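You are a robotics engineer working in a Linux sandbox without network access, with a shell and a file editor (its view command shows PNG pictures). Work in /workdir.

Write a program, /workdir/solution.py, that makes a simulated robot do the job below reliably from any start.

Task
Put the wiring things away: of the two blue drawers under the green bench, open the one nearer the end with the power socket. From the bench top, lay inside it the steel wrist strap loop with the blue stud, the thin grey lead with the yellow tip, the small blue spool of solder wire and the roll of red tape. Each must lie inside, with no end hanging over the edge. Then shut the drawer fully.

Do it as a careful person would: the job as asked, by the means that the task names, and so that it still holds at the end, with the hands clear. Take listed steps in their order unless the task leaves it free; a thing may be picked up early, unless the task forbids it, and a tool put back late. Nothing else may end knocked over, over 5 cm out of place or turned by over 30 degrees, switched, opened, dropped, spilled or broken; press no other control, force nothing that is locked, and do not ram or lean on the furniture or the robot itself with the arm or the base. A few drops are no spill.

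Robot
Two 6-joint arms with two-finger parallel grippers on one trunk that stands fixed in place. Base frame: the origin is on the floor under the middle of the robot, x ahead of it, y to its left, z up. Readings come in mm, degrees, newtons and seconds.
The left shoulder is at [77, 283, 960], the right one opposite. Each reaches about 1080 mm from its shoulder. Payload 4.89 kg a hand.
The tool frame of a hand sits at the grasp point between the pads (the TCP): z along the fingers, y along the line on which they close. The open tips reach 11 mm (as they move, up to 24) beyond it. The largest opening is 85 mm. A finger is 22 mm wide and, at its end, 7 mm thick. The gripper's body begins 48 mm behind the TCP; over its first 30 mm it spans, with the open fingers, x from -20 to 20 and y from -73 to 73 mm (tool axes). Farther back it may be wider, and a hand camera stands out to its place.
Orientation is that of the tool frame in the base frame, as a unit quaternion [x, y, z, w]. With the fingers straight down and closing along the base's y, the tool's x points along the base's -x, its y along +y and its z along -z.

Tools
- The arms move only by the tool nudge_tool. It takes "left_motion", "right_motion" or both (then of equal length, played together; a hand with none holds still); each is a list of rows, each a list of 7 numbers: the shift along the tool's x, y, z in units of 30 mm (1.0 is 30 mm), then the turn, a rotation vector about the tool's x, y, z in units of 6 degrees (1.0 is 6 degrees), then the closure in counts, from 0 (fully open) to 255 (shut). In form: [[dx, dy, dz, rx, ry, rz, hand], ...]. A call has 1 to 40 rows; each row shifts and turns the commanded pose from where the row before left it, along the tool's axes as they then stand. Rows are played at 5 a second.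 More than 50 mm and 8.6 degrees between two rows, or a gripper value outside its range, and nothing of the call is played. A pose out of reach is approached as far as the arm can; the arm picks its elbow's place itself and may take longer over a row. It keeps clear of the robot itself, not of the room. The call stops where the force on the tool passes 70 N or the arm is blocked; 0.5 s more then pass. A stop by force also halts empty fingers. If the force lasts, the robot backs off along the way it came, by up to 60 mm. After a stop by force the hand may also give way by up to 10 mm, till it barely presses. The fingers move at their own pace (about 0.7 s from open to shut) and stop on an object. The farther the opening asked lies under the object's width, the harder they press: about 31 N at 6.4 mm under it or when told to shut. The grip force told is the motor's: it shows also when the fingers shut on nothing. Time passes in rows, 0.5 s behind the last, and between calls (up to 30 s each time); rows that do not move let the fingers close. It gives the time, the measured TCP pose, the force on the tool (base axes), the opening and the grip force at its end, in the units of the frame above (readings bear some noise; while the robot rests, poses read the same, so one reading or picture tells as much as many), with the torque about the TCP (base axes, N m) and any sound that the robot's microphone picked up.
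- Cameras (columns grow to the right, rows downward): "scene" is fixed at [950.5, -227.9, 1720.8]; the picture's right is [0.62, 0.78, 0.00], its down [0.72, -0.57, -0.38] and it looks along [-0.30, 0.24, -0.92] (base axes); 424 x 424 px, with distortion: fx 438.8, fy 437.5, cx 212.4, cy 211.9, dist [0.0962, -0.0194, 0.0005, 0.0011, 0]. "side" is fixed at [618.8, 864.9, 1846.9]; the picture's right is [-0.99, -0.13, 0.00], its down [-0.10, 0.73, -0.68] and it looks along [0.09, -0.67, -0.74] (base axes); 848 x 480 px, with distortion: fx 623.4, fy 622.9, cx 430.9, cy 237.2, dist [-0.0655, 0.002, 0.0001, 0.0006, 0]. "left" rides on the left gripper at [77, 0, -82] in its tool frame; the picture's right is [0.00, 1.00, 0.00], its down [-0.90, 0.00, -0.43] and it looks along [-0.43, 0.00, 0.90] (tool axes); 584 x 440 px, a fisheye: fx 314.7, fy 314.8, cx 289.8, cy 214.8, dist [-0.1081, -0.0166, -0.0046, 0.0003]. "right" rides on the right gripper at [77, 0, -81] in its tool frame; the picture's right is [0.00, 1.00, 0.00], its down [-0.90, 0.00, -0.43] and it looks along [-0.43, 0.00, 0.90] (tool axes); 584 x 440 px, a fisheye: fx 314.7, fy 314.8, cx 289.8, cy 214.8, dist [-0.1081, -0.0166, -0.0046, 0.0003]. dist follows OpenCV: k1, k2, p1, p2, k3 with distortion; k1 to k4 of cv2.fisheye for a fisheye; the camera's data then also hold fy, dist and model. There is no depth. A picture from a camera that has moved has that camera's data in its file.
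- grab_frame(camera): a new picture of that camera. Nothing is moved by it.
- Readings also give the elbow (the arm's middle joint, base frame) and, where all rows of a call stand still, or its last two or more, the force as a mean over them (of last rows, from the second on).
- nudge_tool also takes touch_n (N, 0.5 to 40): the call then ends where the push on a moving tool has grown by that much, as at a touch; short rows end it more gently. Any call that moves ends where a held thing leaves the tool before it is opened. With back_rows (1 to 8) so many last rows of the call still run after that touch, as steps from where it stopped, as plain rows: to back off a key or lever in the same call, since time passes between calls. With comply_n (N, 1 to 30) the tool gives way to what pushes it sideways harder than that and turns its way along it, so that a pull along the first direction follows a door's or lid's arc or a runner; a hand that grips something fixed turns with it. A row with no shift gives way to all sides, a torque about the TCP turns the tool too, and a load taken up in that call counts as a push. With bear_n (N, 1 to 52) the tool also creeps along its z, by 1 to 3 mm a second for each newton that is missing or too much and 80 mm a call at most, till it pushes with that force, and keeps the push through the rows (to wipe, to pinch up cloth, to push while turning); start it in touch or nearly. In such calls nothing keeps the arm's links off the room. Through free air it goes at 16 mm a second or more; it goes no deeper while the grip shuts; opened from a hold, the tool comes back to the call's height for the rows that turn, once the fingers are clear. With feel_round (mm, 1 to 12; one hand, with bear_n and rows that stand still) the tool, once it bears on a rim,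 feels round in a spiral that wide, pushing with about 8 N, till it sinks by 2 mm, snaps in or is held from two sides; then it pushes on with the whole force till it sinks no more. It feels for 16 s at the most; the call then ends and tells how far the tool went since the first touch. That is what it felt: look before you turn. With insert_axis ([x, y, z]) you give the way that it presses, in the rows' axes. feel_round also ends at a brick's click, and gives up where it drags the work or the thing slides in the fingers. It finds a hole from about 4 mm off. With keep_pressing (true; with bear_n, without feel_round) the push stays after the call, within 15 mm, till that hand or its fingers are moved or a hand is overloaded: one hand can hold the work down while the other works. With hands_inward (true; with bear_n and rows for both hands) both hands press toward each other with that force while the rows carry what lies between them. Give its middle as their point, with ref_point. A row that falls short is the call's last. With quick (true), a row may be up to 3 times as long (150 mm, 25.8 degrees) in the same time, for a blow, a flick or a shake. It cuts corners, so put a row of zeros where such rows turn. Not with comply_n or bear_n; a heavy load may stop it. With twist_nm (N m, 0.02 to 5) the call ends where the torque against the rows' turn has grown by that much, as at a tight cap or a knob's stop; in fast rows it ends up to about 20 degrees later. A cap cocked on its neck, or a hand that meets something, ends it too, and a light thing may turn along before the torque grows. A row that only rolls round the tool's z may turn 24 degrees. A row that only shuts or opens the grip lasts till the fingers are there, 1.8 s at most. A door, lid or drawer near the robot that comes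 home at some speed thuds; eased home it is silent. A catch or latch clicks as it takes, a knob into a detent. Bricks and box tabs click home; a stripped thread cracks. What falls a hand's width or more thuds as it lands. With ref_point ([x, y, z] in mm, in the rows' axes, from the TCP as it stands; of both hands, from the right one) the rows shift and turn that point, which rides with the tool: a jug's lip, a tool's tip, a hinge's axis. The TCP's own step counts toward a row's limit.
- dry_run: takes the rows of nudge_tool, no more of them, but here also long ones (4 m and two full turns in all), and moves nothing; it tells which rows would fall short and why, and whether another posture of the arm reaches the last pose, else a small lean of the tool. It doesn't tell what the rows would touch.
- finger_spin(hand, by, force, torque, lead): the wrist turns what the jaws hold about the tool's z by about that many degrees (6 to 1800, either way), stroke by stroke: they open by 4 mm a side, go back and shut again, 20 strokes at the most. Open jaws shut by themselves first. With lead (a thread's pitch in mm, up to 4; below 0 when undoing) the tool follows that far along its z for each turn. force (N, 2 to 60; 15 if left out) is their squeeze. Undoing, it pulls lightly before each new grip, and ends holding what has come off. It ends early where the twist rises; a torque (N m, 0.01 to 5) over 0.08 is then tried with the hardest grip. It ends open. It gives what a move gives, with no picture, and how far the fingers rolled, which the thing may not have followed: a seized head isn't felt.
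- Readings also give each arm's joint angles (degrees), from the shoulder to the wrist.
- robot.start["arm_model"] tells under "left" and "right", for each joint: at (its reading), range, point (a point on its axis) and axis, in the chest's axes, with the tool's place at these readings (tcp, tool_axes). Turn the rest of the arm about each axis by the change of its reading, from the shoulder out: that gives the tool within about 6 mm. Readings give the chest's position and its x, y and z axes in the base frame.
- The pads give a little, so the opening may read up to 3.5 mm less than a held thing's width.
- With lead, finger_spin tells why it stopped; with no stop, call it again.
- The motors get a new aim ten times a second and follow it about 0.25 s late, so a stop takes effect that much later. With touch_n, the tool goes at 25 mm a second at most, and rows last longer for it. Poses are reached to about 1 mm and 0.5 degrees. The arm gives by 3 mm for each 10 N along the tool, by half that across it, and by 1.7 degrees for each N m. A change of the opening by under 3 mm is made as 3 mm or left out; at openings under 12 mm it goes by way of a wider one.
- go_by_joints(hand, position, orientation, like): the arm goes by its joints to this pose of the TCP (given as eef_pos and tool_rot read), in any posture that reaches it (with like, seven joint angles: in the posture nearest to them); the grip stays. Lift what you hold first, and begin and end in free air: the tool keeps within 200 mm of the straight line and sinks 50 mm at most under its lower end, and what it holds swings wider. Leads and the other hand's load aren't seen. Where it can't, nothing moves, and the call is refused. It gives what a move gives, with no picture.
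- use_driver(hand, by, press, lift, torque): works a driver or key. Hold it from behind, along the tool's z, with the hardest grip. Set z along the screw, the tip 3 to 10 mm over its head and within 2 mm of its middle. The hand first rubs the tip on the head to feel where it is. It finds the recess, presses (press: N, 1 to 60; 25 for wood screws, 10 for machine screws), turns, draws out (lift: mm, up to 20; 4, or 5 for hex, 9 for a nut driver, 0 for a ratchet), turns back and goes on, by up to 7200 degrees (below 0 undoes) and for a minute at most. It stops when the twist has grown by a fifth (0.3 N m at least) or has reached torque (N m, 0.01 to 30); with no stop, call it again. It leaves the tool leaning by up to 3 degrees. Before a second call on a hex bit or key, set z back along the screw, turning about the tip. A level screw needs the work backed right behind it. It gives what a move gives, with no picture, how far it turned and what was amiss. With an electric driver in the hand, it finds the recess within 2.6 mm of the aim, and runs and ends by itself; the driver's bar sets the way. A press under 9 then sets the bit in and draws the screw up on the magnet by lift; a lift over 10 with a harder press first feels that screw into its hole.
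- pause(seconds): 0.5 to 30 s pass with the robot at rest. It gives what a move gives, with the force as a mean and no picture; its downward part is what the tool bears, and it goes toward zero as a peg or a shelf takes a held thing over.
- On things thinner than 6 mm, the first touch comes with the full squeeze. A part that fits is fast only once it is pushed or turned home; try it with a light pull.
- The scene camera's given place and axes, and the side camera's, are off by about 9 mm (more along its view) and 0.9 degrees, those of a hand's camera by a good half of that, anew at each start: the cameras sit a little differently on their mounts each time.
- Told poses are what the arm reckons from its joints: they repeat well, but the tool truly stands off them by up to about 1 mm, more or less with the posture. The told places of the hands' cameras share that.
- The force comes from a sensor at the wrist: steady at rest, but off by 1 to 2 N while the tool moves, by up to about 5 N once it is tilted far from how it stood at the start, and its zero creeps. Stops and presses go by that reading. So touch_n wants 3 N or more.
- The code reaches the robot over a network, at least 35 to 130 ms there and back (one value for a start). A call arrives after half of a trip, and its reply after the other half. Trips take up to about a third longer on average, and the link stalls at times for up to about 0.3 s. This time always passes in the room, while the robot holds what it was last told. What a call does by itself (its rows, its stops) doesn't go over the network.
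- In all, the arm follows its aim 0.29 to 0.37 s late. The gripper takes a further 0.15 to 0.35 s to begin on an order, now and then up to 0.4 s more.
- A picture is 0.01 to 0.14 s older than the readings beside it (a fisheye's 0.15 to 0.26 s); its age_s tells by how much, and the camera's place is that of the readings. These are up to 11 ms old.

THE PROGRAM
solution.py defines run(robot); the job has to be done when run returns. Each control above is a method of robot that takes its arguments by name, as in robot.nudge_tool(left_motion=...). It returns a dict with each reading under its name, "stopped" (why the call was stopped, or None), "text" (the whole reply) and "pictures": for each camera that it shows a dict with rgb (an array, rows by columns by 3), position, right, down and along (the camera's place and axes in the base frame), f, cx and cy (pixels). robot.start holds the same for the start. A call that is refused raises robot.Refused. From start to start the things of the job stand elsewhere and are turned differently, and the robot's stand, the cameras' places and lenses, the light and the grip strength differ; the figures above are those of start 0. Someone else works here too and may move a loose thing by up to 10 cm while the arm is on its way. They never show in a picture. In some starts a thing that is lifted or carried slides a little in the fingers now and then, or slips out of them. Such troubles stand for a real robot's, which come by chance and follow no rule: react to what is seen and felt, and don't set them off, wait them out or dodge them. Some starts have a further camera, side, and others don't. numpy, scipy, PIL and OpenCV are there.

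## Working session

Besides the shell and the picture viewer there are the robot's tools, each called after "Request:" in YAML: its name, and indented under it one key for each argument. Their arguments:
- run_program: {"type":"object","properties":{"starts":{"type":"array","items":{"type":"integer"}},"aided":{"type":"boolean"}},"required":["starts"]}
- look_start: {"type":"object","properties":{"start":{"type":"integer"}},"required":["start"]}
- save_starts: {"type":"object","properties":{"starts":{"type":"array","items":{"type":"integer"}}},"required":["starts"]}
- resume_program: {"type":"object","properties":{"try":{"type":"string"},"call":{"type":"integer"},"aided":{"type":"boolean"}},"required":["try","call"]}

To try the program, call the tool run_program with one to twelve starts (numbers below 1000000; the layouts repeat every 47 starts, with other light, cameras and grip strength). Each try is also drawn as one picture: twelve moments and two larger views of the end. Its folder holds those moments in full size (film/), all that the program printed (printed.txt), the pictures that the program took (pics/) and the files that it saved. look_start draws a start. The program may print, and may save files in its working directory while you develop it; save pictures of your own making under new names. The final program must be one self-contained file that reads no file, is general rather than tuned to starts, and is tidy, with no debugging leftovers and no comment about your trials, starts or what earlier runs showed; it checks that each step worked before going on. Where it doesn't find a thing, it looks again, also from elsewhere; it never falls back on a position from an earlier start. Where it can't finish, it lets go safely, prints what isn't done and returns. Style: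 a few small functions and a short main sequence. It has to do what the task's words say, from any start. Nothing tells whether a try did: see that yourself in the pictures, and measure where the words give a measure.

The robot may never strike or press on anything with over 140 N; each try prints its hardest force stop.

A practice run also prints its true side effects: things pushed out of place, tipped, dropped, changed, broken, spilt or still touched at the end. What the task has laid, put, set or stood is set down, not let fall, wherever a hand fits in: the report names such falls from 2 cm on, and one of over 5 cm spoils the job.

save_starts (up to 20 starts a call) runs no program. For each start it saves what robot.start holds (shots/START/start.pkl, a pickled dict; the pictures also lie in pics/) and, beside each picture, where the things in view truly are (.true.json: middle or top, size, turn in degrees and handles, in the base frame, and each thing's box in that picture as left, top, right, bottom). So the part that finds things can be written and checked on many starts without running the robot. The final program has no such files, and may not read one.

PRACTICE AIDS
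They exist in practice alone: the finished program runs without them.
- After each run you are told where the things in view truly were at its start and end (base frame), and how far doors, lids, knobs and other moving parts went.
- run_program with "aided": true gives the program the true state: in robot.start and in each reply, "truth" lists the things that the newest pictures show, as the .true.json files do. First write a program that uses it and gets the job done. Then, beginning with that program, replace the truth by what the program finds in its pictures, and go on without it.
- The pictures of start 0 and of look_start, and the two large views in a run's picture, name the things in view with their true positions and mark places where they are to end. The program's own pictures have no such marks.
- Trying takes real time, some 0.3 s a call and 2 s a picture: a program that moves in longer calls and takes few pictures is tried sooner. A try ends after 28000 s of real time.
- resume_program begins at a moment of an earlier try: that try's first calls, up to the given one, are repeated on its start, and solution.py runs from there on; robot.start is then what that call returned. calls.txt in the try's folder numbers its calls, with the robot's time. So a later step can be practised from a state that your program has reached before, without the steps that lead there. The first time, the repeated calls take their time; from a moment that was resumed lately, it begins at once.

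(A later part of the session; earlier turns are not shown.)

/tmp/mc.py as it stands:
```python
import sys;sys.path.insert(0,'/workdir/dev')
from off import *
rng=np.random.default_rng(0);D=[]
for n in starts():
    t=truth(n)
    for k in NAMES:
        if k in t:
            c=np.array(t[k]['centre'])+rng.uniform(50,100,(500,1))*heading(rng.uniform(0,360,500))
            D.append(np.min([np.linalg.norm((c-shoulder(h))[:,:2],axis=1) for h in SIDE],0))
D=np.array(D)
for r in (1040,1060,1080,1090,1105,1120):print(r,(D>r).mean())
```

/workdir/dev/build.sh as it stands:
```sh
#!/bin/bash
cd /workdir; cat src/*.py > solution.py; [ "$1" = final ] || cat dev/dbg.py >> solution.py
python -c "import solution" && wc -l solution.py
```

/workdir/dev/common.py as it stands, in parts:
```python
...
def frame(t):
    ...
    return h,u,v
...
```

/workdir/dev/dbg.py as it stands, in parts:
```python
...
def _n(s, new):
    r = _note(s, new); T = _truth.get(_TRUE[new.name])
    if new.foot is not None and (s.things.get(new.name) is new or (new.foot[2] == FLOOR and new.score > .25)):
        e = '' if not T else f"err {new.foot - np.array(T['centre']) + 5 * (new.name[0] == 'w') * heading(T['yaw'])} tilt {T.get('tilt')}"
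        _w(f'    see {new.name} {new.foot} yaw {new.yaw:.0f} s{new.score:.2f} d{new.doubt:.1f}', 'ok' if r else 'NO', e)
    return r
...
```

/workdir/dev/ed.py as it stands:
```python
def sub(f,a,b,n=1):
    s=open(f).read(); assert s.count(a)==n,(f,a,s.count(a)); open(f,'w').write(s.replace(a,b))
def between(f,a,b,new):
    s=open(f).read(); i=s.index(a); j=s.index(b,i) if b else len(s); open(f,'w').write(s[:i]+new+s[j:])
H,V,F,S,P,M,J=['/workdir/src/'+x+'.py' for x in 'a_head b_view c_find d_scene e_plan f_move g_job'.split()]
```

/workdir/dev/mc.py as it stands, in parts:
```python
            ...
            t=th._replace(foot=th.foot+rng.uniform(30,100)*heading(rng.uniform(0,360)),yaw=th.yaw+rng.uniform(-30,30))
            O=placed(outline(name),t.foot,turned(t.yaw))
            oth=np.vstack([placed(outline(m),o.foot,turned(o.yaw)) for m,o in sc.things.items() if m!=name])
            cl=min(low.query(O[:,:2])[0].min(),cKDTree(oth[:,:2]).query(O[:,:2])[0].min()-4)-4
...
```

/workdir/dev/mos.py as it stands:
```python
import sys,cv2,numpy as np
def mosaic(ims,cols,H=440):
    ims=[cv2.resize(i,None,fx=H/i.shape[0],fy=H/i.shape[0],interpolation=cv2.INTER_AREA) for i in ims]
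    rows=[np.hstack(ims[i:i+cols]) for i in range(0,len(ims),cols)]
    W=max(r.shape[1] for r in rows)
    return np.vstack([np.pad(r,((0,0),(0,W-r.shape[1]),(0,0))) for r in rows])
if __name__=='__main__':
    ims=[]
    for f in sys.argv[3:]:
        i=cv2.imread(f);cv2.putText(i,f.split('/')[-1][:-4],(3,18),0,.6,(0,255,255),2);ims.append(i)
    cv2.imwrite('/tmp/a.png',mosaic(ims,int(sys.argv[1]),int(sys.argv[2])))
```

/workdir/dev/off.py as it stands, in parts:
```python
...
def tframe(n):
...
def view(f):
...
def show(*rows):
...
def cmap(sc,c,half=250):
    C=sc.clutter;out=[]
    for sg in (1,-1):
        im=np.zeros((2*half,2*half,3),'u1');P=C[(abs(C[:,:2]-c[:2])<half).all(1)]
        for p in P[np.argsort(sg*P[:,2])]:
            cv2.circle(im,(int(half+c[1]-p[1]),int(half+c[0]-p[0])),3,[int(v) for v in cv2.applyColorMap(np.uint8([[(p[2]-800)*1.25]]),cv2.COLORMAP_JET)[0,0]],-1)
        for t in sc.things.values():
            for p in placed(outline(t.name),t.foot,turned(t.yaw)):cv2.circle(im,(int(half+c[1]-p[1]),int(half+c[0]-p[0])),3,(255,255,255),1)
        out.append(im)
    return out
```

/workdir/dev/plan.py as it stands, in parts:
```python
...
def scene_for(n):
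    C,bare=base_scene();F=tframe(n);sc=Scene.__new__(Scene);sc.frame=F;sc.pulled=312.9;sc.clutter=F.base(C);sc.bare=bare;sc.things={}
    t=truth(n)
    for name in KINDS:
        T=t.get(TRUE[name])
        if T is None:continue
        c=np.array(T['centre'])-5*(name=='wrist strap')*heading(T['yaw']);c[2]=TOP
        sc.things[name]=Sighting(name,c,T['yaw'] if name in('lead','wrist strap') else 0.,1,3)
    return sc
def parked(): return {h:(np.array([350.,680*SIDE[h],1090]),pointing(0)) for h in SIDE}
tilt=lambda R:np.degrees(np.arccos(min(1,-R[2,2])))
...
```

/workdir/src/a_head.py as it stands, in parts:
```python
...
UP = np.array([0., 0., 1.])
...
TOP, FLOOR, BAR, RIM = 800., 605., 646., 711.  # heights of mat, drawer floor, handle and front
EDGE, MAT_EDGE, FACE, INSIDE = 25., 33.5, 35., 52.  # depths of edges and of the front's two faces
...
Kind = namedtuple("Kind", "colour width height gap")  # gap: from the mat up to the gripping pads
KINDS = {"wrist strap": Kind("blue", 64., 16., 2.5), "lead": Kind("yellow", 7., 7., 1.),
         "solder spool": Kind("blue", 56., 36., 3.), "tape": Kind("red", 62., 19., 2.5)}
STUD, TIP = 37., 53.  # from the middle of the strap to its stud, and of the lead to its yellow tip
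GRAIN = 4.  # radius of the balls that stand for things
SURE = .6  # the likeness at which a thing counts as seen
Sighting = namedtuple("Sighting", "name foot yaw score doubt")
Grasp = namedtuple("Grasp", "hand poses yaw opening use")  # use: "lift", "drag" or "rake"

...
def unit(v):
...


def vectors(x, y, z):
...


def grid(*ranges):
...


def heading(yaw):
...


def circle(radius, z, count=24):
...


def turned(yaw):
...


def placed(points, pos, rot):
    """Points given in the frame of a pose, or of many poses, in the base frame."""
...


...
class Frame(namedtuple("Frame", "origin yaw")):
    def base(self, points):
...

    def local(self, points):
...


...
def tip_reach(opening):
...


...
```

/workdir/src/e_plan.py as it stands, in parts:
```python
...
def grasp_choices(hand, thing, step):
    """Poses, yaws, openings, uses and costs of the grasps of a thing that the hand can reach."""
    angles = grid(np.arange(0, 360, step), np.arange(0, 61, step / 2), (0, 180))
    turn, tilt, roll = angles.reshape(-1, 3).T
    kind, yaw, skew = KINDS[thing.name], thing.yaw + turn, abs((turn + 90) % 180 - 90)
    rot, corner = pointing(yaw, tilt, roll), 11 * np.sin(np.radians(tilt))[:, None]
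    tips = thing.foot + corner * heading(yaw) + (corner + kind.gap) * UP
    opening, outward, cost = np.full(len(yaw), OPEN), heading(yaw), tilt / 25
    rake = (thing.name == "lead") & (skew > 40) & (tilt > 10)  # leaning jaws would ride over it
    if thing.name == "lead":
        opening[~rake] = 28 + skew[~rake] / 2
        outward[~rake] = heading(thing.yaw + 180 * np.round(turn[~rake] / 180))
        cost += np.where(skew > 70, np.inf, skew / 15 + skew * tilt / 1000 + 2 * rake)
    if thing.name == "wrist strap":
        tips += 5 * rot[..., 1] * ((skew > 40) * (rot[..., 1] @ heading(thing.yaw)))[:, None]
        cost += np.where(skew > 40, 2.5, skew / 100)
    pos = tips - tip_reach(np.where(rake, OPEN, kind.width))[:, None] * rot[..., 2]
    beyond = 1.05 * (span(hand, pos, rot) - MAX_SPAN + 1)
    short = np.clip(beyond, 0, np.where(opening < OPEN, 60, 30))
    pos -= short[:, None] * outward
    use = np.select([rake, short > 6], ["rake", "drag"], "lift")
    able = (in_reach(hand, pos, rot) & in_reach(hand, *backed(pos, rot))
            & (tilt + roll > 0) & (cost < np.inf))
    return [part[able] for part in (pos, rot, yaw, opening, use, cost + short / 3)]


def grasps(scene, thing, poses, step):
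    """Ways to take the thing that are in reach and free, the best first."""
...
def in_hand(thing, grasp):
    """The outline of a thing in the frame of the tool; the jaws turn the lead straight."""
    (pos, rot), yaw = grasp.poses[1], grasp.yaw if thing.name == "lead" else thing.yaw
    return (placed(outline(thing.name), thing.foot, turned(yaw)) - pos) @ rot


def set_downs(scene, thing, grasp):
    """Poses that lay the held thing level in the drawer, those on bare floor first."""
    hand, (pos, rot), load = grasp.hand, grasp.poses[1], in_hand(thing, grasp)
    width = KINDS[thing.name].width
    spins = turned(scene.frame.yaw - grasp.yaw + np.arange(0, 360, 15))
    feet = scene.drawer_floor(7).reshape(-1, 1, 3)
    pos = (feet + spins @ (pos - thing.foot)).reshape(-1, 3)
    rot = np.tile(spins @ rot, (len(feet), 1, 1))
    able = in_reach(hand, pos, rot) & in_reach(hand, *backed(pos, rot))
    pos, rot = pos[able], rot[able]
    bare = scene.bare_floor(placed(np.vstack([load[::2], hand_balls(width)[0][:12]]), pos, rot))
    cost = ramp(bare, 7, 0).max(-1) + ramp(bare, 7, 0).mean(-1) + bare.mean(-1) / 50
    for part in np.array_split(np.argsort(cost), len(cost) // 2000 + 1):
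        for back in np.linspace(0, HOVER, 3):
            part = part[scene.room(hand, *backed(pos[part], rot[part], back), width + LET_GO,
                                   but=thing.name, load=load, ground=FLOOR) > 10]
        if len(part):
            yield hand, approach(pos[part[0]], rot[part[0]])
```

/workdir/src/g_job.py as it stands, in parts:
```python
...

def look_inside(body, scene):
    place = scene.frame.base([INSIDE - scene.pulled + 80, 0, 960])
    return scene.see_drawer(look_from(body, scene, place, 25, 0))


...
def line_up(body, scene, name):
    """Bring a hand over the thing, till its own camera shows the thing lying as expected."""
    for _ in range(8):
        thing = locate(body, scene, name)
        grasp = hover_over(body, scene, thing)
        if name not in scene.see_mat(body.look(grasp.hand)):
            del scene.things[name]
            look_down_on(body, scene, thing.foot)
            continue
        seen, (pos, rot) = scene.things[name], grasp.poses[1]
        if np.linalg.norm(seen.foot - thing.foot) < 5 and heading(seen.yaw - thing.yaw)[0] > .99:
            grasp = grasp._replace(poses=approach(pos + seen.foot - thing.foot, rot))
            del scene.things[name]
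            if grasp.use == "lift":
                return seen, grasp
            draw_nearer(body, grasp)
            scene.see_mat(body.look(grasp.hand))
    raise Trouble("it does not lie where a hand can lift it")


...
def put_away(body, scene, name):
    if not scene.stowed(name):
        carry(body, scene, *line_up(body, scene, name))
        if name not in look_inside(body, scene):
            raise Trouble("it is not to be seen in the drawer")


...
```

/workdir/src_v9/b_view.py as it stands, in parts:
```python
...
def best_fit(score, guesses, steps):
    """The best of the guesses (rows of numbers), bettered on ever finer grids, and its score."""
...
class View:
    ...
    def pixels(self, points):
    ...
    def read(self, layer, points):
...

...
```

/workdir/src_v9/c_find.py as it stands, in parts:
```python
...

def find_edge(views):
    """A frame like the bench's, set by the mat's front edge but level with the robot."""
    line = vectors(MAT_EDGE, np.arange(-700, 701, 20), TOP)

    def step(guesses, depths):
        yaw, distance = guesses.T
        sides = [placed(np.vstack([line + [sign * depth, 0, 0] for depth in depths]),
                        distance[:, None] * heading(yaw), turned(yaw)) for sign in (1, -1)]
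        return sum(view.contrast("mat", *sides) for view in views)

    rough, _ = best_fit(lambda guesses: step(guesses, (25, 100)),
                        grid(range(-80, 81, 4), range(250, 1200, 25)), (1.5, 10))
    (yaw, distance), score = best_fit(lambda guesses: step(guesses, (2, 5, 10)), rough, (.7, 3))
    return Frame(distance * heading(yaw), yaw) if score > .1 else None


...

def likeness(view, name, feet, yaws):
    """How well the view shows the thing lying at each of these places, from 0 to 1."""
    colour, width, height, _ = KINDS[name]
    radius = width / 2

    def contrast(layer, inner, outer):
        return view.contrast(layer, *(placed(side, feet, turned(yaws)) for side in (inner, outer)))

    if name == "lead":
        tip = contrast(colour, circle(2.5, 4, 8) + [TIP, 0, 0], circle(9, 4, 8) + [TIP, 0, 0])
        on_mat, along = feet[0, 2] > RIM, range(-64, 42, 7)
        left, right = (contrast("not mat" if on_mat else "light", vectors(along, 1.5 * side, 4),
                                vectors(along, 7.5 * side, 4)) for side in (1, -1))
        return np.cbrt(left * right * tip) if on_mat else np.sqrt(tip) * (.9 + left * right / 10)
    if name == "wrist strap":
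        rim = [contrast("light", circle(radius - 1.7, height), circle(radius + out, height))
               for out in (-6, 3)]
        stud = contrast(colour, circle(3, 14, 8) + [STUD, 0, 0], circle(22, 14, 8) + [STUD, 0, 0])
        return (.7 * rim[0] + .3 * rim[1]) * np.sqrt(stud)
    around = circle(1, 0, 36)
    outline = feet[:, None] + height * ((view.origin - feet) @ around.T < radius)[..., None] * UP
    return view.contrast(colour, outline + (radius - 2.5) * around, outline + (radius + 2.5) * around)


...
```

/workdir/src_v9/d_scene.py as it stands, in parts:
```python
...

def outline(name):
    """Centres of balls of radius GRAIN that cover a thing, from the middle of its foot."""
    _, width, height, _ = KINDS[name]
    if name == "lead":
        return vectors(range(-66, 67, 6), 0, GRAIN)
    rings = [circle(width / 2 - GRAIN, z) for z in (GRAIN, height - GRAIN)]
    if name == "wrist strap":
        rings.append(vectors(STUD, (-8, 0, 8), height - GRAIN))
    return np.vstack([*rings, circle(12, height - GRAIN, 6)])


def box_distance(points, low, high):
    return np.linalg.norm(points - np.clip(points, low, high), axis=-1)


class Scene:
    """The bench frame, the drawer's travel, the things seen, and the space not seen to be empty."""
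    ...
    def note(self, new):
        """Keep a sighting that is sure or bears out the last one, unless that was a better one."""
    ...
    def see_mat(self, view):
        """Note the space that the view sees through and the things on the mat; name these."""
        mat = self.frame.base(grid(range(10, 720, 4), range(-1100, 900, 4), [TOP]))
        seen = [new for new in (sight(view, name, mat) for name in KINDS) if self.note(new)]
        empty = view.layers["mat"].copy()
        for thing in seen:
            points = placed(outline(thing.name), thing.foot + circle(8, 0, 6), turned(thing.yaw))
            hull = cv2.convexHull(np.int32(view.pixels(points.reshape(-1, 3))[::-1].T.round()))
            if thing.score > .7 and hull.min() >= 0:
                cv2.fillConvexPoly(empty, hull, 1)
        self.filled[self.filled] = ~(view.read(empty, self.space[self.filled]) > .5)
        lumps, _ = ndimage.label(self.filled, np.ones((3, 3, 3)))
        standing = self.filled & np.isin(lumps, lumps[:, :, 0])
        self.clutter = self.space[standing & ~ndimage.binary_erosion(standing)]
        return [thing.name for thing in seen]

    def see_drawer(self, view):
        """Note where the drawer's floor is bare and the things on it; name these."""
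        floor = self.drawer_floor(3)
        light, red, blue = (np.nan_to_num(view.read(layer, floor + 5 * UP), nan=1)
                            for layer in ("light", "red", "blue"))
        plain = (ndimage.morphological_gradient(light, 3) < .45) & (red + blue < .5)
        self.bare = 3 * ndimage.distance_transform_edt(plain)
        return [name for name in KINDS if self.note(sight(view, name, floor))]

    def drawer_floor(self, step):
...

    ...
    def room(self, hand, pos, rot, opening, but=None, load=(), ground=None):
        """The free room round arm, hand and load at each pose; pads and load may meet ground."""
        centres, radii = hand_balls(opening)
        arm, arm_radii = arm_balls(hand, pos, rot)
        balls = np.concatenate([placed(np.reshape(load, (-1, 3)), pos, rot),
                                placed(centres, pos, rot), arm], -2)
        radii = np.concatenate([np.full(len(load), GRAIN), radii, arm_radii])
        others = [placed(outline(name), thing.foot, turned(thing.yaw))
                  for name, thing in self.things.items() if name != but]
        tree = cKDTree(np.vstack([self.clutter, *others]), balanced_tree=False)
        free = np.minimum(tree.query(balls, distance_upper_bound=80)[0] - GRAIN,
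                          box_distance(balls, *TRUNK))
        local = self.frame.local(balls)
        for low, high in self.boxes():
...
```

```bash
cd /workdir/dev && python - <<'E'
from ed import *
sub(H,'Sighting = namedtuple("Sighting", "name foot yaw score doubt")\n','')
between(F,"def likeness(",None,'''def silhouette(eye, middles, axes, radius, length):
    """Points on the two arcs that bound each cylinder as the eye sees it."""
    across = unit(np.cross(axes, eye - middles))
    cos, sin, _ = heading(np.linspace(-85, 85, 18)).T[:, :, None, None]
    arcs = []
    for end in (axes, -axes):
        near = np.sign(length / 2 - np.sum((eye - middles) * end, -1, keepdims=True))
        rim = cos * near * np.cross(across, axes) + sin * across
        arcs.append(middles + length / 2 * end + radius * rim)
    return np.swapaxes(np.concatenate(arcs), 0, 1)


def likeness(view, thing, feet, yaws):
    """How well the view shows the thing lying at each of these places, from 0 to 1."""
    colour, width, height, _ = KINDS[thing.name]
    radius = width / 2

    def contrast(layer, inner, outer):
        return view.contrast(layer, *(placed(side, feet, turned(yaws)) for side in (inner, outer)))

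    if thing.name == "lead":
        tip = contrast(colour, circle(2.5, 4, 8) + [TIP, 0, 0], circle(9, 4, 8) + [TIP, 0, 0])
        on_mat, along = feet[0, 2] > RIM, range(-64, 42, 7)
        left, right = (contrast("not mat" if on_mat else "light", vectors(along, 1.5 * side, 4),
                                vectors(along, 7.5 * side, 4)) for side in (1, -1))
        return np.cbrt(left * right * tip) if on_mat else np.sqrt(tip) * (.9 + left * right / 10)
    if thing.name == "wrist strap":
        rim = [contrast("light", circle(radius - 1.7, height), circle(radius + out, height))
               for out in (-6, 3)]
        stud = contrast(colour, circle(3, 14, 8) + [STUD, 0, 0], circle(22, 14, 8) + [STUD, 0, 0])
        return (.7 * rim[0] + .3 * rim[1]) * np.sqrt(stud)
    roll = view.origin, feet + thing.kind.height / 2 * UP, heading(yaws + 90) if thing.on_edge else UP
    return view.contrast(colour, silhouette(*roll, radius - 2.5, height - 2),
                         silhouette(*roll, radius + 2.5, height + 6 * thing.on_edge))


def sight(view, thing, places):
    """Where the view best shows the thing on a level surface, given as points about 4 mm apart."""
    colour, width, height, _ = thing.kind
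    mark, clear, turn = {"lead": ([TIP, 0, 0], 16, 3), "wrist strap": ([STUD, 0, 0], 24, 6)}.get(
        thing.name, ([0, width / 2, 0], 70, 10) if thing.on_edge else ([width / 2 - 7, 0, 0], 70, 60))
    places = places[view.read(colour, places + (height - 2) * UP) > .4]
    around = view.read(colour, places[:, None] + circle(clear, height, 12))
    places = places[np.nansum(around, -1) < 4]
    if not len(places):
        return thing
    yaws, level = np.arange(0, 360, turn), places[0, 2]
    feet = places[:, None] - turned(yaws) @ mark
    (x, y, yaw), score = best_fit(
        lambda guess: likeness(view, thing, vectors(*guess.T[:2], level), guess[:, 2]),
        vectors(feet[..., 0], feet[..., 1], yaws), (1.5, 1.5, 1.5))
    foot = np.array([x, y, level])
    ray = view.origin - foot
    doubt = ray @ ray / ray[2] / 60 + 20 * (1 - score)
    return thing._replace(foot=foot, yaw=yaw if turn < 60 else 0., score=score, doubt=doubt)


def sightings(view, places):
    """The best sighting of each thing; the spool and the tape may stand on edge after a slip."""
    for name in KINDS:
        thing = sight(view, Thing(name), places)
        if name in ("solder spool", "tape") and thing.score < .9:
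            thing = max(thing, sight(view, Thing(name, True), places), key=lambda one: one.score)
        yield thing
''')
sub(F,"def find_edge(",'''class Thing(namedtuple("Thing", "name on_edge foot yaw score doubt",
                       defaults=(False, None, 0., 0., np.inf))):
    """A thing as it was seen: the middle of its foot, its heading, and how well it showed."""

    @property
    def kind(self):
        kind = KINDS[self.name]
        return Kind(kind.colour, kind.height, kind.width, 15.) if self.on_edge else kind

    def outline(self):
        """Centres of balls of radius GRAIN that cover it."""
        _, width, height, _ = KINDS[self.name]
        balls = np.vstack([circle(12, height - GRAIN, 6),
                           *[circle(width / 2 - GRAIN, z) for z in (GRAIN, height - GRAIN)]])
        if self.name == "lead":
            balls = vectors(range(-66, 67, 6), 0, GRAIN)
        if self.name == "wrist strap":
            balls = np.vstack([balls, vectors(STUD, (-8, 0, 8), height - GRAIN)])
        if self.on_edge:
            balls = balls[:, [0, 2, 1]] + [0, -height / 2, width / 2]
        return placed(balls, self.foot, turned(self.yaw))


def find_edge(''')
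between(S,"def outline(","def box_distance","")
sub(S,"[new for new in (sight(view, name, mat) for name in KINDS) if self.note(new)]","[thing for thing in sightings(view, mat) if self.note(thing)]")
sub(S,"placed(outline(thing.name), thing.foot + circle(8, 0, 6), turned(thing.yaw))","thing.outline()[:, None] + circle(8, 0, 6)")
sub(S,"[name for name in KINDS if self.note(sight(view, name, floor))]","[thing.name for thing in sightings(view, floor) if self.note(thing)]")
sub(S,"""[placed(outline(name), thing.foot, turned(thing.yaw))
                  for name, thing in self.things.items() if name != but]""","[thing.outline() for name, thing in self.things.items() if name != but]")
sub(P,"kind, yaw, skew = KINDS[thing.name],","kind, yaw, skew = thing.kind,")
sub(P,"    pos = tips - tip_reach(np.where","    if thing.on_edge:\n        cost += np.where(skew > 30, np.inf, skew / 10)\n    pos = tips - tip_reach(np.where")
sub(P,"""    (pos, rot), yaw = grasp.poses[1], grasp.yaw if thing.name == "lead" else thing.yaw
    return (placed(outline(thing.name), thing.foot, turned(yaw)) - pos) @ rot""","""    (pos, rot), yaw = grasp.poses[1], grasp.yaw if thing.name == "lead" else thing.yaw
    return (thing._replace(yaw=yaw).outline() - pos) @ rot""")
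sub(P,"KINDS[thing.name].width","thing.kind.width")
sub(J,"KINDS[thing.name].width","thing.kind.width")
sub(J,"""def look_inside(body, scene):
    place = scene.frame.base([INSIDE - scene.pulled + 80, 0, 960])""","""def look_inside(body, scene, along=0):
    place = scene.frame.base([INSIDE - scene.pulled + 80, along, 960])""")
sub(J,"if name not in look_inside(body, scene):","if not any(name in look_inside(body, scene, along) for along in (0, 100, -100)):")
sub('plan.py',"Sighting(name,c,","Thing(name,False,c,")
sub('mc.py',"placed(outline(name),t.foot,turned(t.yaw))","t.outline()")
sub('mc.py',"placed(outline(m),o.foot,turned(o.yaw))","o.outline()")
sub('off.py',"placed(outline(t.name),t.foot,turned(t.yaw))","t.outline()")
sub('dbg.py',"{new.foot} yaw","{new.foot}{\" EDGE\" * new.on_edge} yaw")
E
./build.sh; ls ../data/010_start41/pics | head -5
cat > edge.py <<'E'
from off import *
d=sys.argv[1];n=int(d.split('start')[1]);F=tframe(n)
mat=F.base(grid(range(10, 720, 4), range(-1100, 900, 4), [TOP]))
fs=sorted(glob.glob(d+'/pics/*t.png'),key=lambda f:int(os.path.basename(f).split('_')[0]))
for f in fs[int(sys.argv[2]):int(sys.argv[3])]:
    v=view(f);out=[];t0=time.time()
    for name in ('solder spool','tape'):
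        for e in (False,True):
            t=sight(v,Thing(name,e),mat);out.append('%s%d %.2f %s %3.0f'%(name[0],e,t.score,t.foot[:2].round() if t.score>.3 else '',t.yaw%180))
    print(os.path.basename(f),*out,'%.1fs'%(time.time()-t0),sep=' | ')
E
python edge.py ../data/010_start41 17 52
```

```text
989 solution.py
000_left.json
000_left.png
000_right.json
000_right.png
000_scene.json
133_right.png | s0 0.20    0 | s1 0.33 [ 954. -284.] 169 | t0 0.43 [ 743. -473.]   0 | t1 0.22   72 | 0.2s
138_right.png | s0 0.24    0 | s1 0.29  157 | t0 0.21    0 | t1 0.20   77 | 0.3s
156_right.png | s0 0.21    0 | s1 0.36 [ 962. -285.] 168 | t0 0.25    0 | t1 0.19  139 | 0.2s
161_right.png | s0 0.73 [ 754. -809.]   0 | s1 0.60 [ 744. -802.] 141 | t0 0.16    0 | t1 0.19   46 | 0.5s
174_right.png | s0 0.40 [ 879. -231.]   0 | s1 1.00 [ 587. -529.] 107 | t0 1.00 [ 741. -474.]   0 | t1 0.37 [ 735. -474.]  85 | 0.2s
179_right.png | s0 0.22    0 | s1 0.35 [ 956. -285.] 168 | t0 0.26    0 | t1 0.21  139 | 0.2s
183_right.png | s0 0.48 [ 580. -544.]   0 | s1 0.99 [ 586. -531.] 110 | t0 0.98 [ 741. -476.]   0 | t1 0.71 [ 742. -453.] 165 | 0.4s
187_right.png | s0 0.40 [ 996. -265.]   0 | s1 0.64 [1000. -271.]  35 | t0 0.32 [ 739. -476.]   0 | t1 0.29   29 | 0.3s
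192_right.png | s0 0.58 [ 577. -528.]   0 | s1 1.00 [ 586. -528.] 107 | t0 1.00 [ 741. -475.]   0 | t1 0.64 [ 748. -482.]  34 | 0.4s
196_right.png | s0 0.41 [ 877. -228.]   0 | s1 1.00 [ 586. -529.] 107 | t0 1.00 [ 741. -475.]   0 | t1 0.66 [ 731. -467.]  49 | 0.4s
200_right.png | s0 0.62 [ 594. -524.]   0 | s1 0.95 [ 588. -526.] 107 | t0 0.67 [ 743. -471.]   0 | t1 0.27  156 | 0.5s
205_right.png | s0 0.29    0 | s1 0.66 [ 586. -528.] 107 | t0 0.15    0 | t1 0.39 [ 567. -961.]  44 | 0.3s
210_right.png | s0 0.26    0 | s1 0.50 [ 506. -920.]  48 | t0 0.16    0 | t1 0.45 [ 560. -970.]  48 | 0.2s
215_right.png | s0 0.59 [ 594. -525.]   0 | s1 0.84 [ 584. -531.] 109 | t0 0.16    0 | t1 0.20   82 | 0.3s
221_left.png | s0 0.43 [ 582. -532.]   0 | s1 0.92 [ 589. -518.] 106 | t0 0.86 [ 742. -467.]   0 | t1 0.55 [ 744. -447.]  22 | 0.5s
228_right.png | s0 0.50 [ 575. -535.]   0 | s1 0.96 [ 585. -531.] 108 | t0 0.97 [ 740. -476.]   0 | t1 0.87 [ 758. -466.] 118 | 0.4s
232_right.png | s0 0.48 [ 881. -226.]   0 | s1 0.76 [ 884. -235.]   9 | t0 1.00 [ 740. -475.]   0 | t1 0.70 [ 754. -477.]  73 | 0.4s
237_right.png | s0 0.44 [ 583. -539.]   0 | s1 1.00 [ 586. -530.] 108 | t0 1.00 [ 741. -475.]   0 | t1 0.81 [ 736. -459.]  19 | 0.5s
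241_right.png | s0 0.38 [ 874. -228.]   0 | s1 0.92 [ 587. -528.] 107 | t0 0.98 [ 740. -475.]   0 | t1 0.78 [ 723. -473.]  82 | 0.4s
245_right.png | s0 0.38 [ 578. -526.]   0 | s1 1.00 [ 586. -528.] 108 | t0 0.64 [ 741. -475.]   0 | t1 0.52 [ 745. -490.]  16 | 0.3s
251_right.png | s0 0.23    0 | s1 0.50 [ 510. -916.]  50 | t0 0.45 [ 740. -475.]   0 | t1 0.46 [ 579. -976.]  48 | 0.3s
255_right.png | s0 0.72 [ 597. -523.]   0 | s1 0.86 [ 588. -526.] 107 | t0 0.46 [ 746. -469.]   0 | t1 0.21   70 | 0.5s
259_right.png | s0 0.32 [ 967. -299.]   0 | s1 0.97 [ 588. -527.] 109 | t0 0.41 [ 741. -473.]   0 | t1 0.31 [ 723. -467.]  54 | 0.3s
264_right.png | s0 0.31 [ 877. -233.]   0 | s1 1.00 [ 587. -528.] 107 | t0 0.99 [ 740. -475.]   0 | t1 0.48 [ 733. -476.] 116 | 0.2s
268_right.png | s0 0.49 [ 580. -544.]   0 | s1 1.00 [ 586. -531.] 110 | t0 0.99 [ 741. -476.]   0 | t1 0.82 [ 742. -454.] 179 | 0.4s
272_right.png | s0 0.37 [ 996. -265.]   0 | s1 0.65 [ 986. -286.]  38 | t0 0.31 [ 739. -476.]   0 | t1 0.29   32 | 0.3s
276_right.png | s0 0.59 [ 577. -527.]   0 | s1 1.00 [ 586. -528.] 107 | t0 1.00 [ 741. -474.]   0 | t1 0.64 [ 748. -482.]  46 | 0.4s
280_right.png | s0 0.40 [ 875. -226.]   0 | s1 1.00 [ 587. -529.] 107 | t0 1.00 [ 741. -474.]   0 | t1 0.65 [ 732. -467.]  50 | 0.4s
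285_right.png | s0 0.63 [ 594. -525.]   0 | s1 0.96 [ 589. -527.] 107 | t0 0.67 [ 744. -471.]   0 | t1 0.27  153 | 0.4s
289_right.png | s0 0.30 [ 839. -865.]   0 | s1 0.64 [ 586. -527.] 107 | t0 0.15    0 | t1 0.39 [ 567. -961.]  44 | 0.4s
294_right.png | s0 0.26    0 | s1 0.50 [ 506. -920.]  48 | t0 0.17    0 | t1 0.45 [ 560. -969.]  49 | 0.2s
299_right.png | s0 0.57 [ 593. -525.]   0 | s1 0.83 [ 584. -531.] 109 | t0 0.15    0 | t1 0.21   22 | 0.3s
304_left.png | s0 0.45 [ 581. -533.]   0 | s1 0.91 [ 589. -519.] 102 | t0 0.85 [ 741. -468.]   0 | t1 0.53 [ 749. -448.] 138 | 0.4s
311_right.png | s0 0.49 [ 575. -535.]   0 | s1 0.96 [ 585. -531.] 108 | t0 0.97 [ 740. -476.]   0 | t1 0.89 [ 758. -466.] 124 | 0.3s
315_right.png | s0 0.52 [ 881. -226.]   0 | s1 0.74 [ 884. -235.]   4 | t0 0.99 [ 741. -475.]   0 | t1 0.70 [ 754. -477.]  70 | 0.4s
```

```bash
cd /workdir/dev && python - <<'E'
from ed import *
between(F,"    roll = view.origin, feet","def sight(",'''    middles = feet + thing.kind.height / 2 * UP
    axes, margin, strictness = (heading(yaws + 90), 6, 4) if thing.on_edge else (UP, 0, 1)
    inner = silhouette(view.origin, middles, axes, radius - 2.5, height - margin / 3)
    outer = silhouette(view.origin, middles, axes, radius + 2.5, height + margin)
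    return view.contrast(colour, inner, outer) ** strictness


''')
E
./build.sh
cat > edge2.py <<'E'
from off import *
for d in sys.argv[1:]:
    n=int(d.split('start')[1]);F=tframe(n);best={}
    mat=F.base(grid(range(10, 720, 4), range(-1100, 900, 4), [TOP]))
    sc=Scene.__new__(Scene);sc.frame=F;sc.pulled=338;fl=sc.drawer_floor(3)
    fs=sorted(glob.glob(d+'/pics/*t.png'),key=lambda f:int(os.path.basename(f).split('_')[0]))
    for f in fs[:40]:
        v=view(f);inside=abs(v.origin[2]-960)<15 and F.local(v.origin)[0]<-150
        for name in ('solder spool','tape'):
            a,b=[sight(v,Thing(name,e),fl if inside else mat) for e in (False,True)]
            if b.score>a.score: best[name[0],inside]=max(best.get((name[0],inside),(0,)),(round(float(b.score),2),os.path.basename(f)))
    print(d[-11:],*[f'{k[0]}{int(k[1])} {v}' for k,v in best.items()],flush=True)
E
(python edge2.py ../data/009_start{2,4,6,28,30,34} ../data/008_start0 >/tmp/m1 & python edge2.py ../data/010_start{20,24,25,3,38,4,46} >/tmp/m2; wait); cat /tmp/m1 /tmp/m2
python - <<'E'
from off import *
d='../data/010_start41';F=tframe(41)
fs=sorted(glob.glob(d+'/pics/*t.png'),key=lambda f:int(os.path.basename(f).split('_')[0]))
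sc=Scene(F);sc.pulled=340
for f in fs[:22]:
    v=view(f);inside=abs(v.origin[2]-960)<15 and F.local(v.origin)[0]<-150
    r=(sc.see_drawer if inside else sc.see_mat)(v)
t=sc.things['solder spool'];print(t)
from plan import parked,tilt
G=grasps(sc,t,parked(),10)
for g in G[:3]:print(g.hand,g.yaw,tilt(g.poses[1][1]),g.poses[1][0],next(set_downs(sc,t,g),None) is not None)
mat=F.base(grid(range(10, 720, 4), range(-1100, 900, 4), [TOP]))
for f in fs[22:]:
    v=view(f);inside=abs(v.origin[2]-960)<15 and F.local(v.origin)[0]<-150
    if v.origin[2]<1020: print(f[-14:],inside,[(t.on_edge,t.foot,round(t.yaw),round(t.score,2)) for t in sightings(v,sc.drawer_floor(3) if inside else mat) if t.name[0]=='s'])
E
```

```text
991 solution.py
/009_start2 s0 (0.95, '028_left.png')
/009_start4
/009_start6 s0 (0.94, '023_left.png')
009_start28
009_start30
009_start34
/008_start0
010_start20
010_start24
010_start25
/010_start3
010_start38
/010_start4
010_start46 s0 (0.95, '221_left.png')
Thing(name='solder spool', on_edge=True, foot=array([ 586.7, -528.8,  800. ]), yaw=np.float64(107.6764710760189), score=np.float64(0.999998141318078), doubt=np.float64(6.118016036265653))
right 107.6764710760189 0.0 [ 586.7 -528.8  837.7] True
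right 287.6764710760189 0.0 [ 586.7 -528.8  837.7] True
right 107.6764710760189 4.999999999999992 [ 587.  -529.7  838.6] True
/179_right.png True [(False, array([ 434.1, -223.7,  605. ]), 0, np.float64(0.18))]
/259_right.png False [(True, array([ 588.5, -527.1,  800. ]), 110, np.float64(0.88))]
/341_right.png False [(True, array([ 588.5, -527. ,  800. ]), 109, np.float64(0.91))]
/422_right.png False [(True, array([ 588.2, -526.8,  800. ]), 110, np.float64(0.91))]
/502_right.png False [(True, array([ 588.3, -527.2,  800. ]), 109, np.float64(0.99))]
/582_right.png False [(True, array([ 588.4, -526.8,  800. ]), 109, np.float64(0.92))]
/662_right.png False [(True, array([ 588.3, -527. ,  800. ]), 109, np.float64(0.99))]
/741_right.png False [(True, array([ 588.5, -527.3,  800. ]), 110, np.float64(0.91))]
/820_right.png False [(True, array([ 588.3, -527.1,  800. ]), 109, np.float64(0.9))]
/899_right.png False [(True, array([ 588.4, -527.1,  800. ]), 109, np.float64(0.92))]
/977_right.png False [(True, array([ 588.4, -527. ,  800. ]), 109, np.float64(0.92))]
/997_right.png False [(True, array([ 587.1, -528. ,  800. ]), 288, np.float64(1.0))]
1076_right.png False [(True, array([ 588.2, -526.7,  800. ]), 109, np.float64(0.92))]
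1154_right.png False [(True, array([ 588.3, -527.1,  800. ]), 109, np.float64(0.92))]
1233_right.png False [(True, array([ 588.3, -527. ,  800. ]), 110, np.float64(0.88))]
1311_right.png False [(True, array([ 588.5, -527.4,  800. ]), 109, np.float64(0.96))]
1389_right.png False [(True, array([ 588.5, -526.8,  800. ]), 110, np.float64(0.9))]
1397_right.png False [(False, array([ 577.1, -531. ,  800. ]), 0, np.float64(0.39))]
1412_right.png True [(False, array([ 457.6, -201.7,  605. ]), 0, np.float64(0.21))]
1486_right.png False [(True, array([ 588.6, -527.6,  800. ]), 109, np.float64(0.97))]
1564_right.png False [(True, array([ 588.3, -527.1,  800. ]), 110, np.float64(0.89))]
1606_right.png False [(True, array([ 587.3, -528.1,  800. ]), 108, np.float64(1.0))]
1610_right.png False [(True, array([ 587.5, -528.1,  800. ]), 108, np.float64(1.0))]
1626_right.png True [(True, array([ 449.8, -396.3,  605. ]), 147, np.float64(1.0))]
```

```bash
cd /workdir/dev && python - <<'E'
from off import *
ims=[]
for f in ['009_start2/pics/028_left','009_start6/pics/023_left','010_start46/pics/221_left','010_start41/pics/1397_right']:
    f='../data/'+f+'.png';n=int(f.split('start')[1].split('/')[0]);F=tframe(n);v=view(f)
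    mat=F.base(grid(range(10, 720, 4), range(-1100, 900, 4), [TOP]))
    a,b=[sight(v,Thing('solder spool',e),mat) for e in (False,True)];print(a.foot,a.score,b.foot,b.score)
    im=cv2.imread(f);r,c=v.pixels(a.foot+20*UP).astype(int);cv2.circle(im,(int(c),int(r)),60,(0,255,255),1);ims.append(im)
show(ims[:2],ims[2:])
E
```

```text
[ 962.5 -234.3  800. ] 0.9035540649078236 [ 954.6 -231.1  800. ] 0.950271989750177
[ 827.3 -139.1  800. ] 0.8179351800002426 [ 821.2 -129.5  800. ] 0.9449672010975244
[ 947.4 -212.9  800. ] 0.8914911308219575 [ 937.4 -210.6  800. ] 0.9516817432170105
[ 577.1 -531.   800. ] 0.38585329430274623 [ 586.5 -530.3  800. ] 0.16133441945032767
```

View /tmp/a.png

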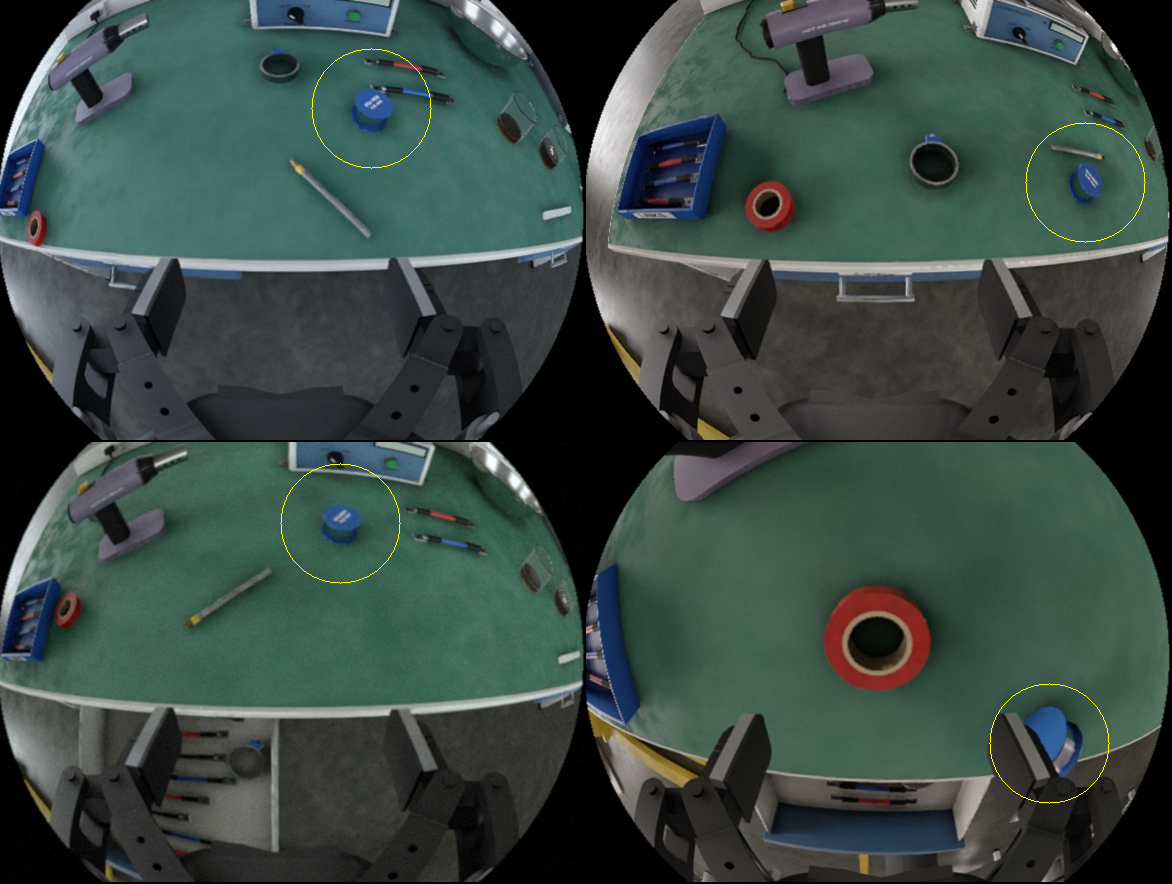

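```bash
cd /workdir/dev && python - <<'E'
from ed import *
sub(F,"thing.score < .9:","thing.score < .8:")
sub(F,"    def outline(self):",'''    def lies_like(self, other):
        return (self.on_edge == other.on_edge and np.linalg.norm(self.foot - other.foot) < 5
                and abs(heading(self.yaw) @ heading(other.yaw)) > .99)

    def outline(self):''')
sub(J,"if np.linalg.norm(seen.foot - thing.foot) < 5 and heading(seen.yaw - thing.yaw)[0] > .99:","if seen.lies_like(thing):")
E
./build.sh; rm -rf ../data/004* ../data/005*; df -h /workdir | tail -1
```

```text
995 solution.py
/dev/vda        252G  3.1G   79G   4% /
```

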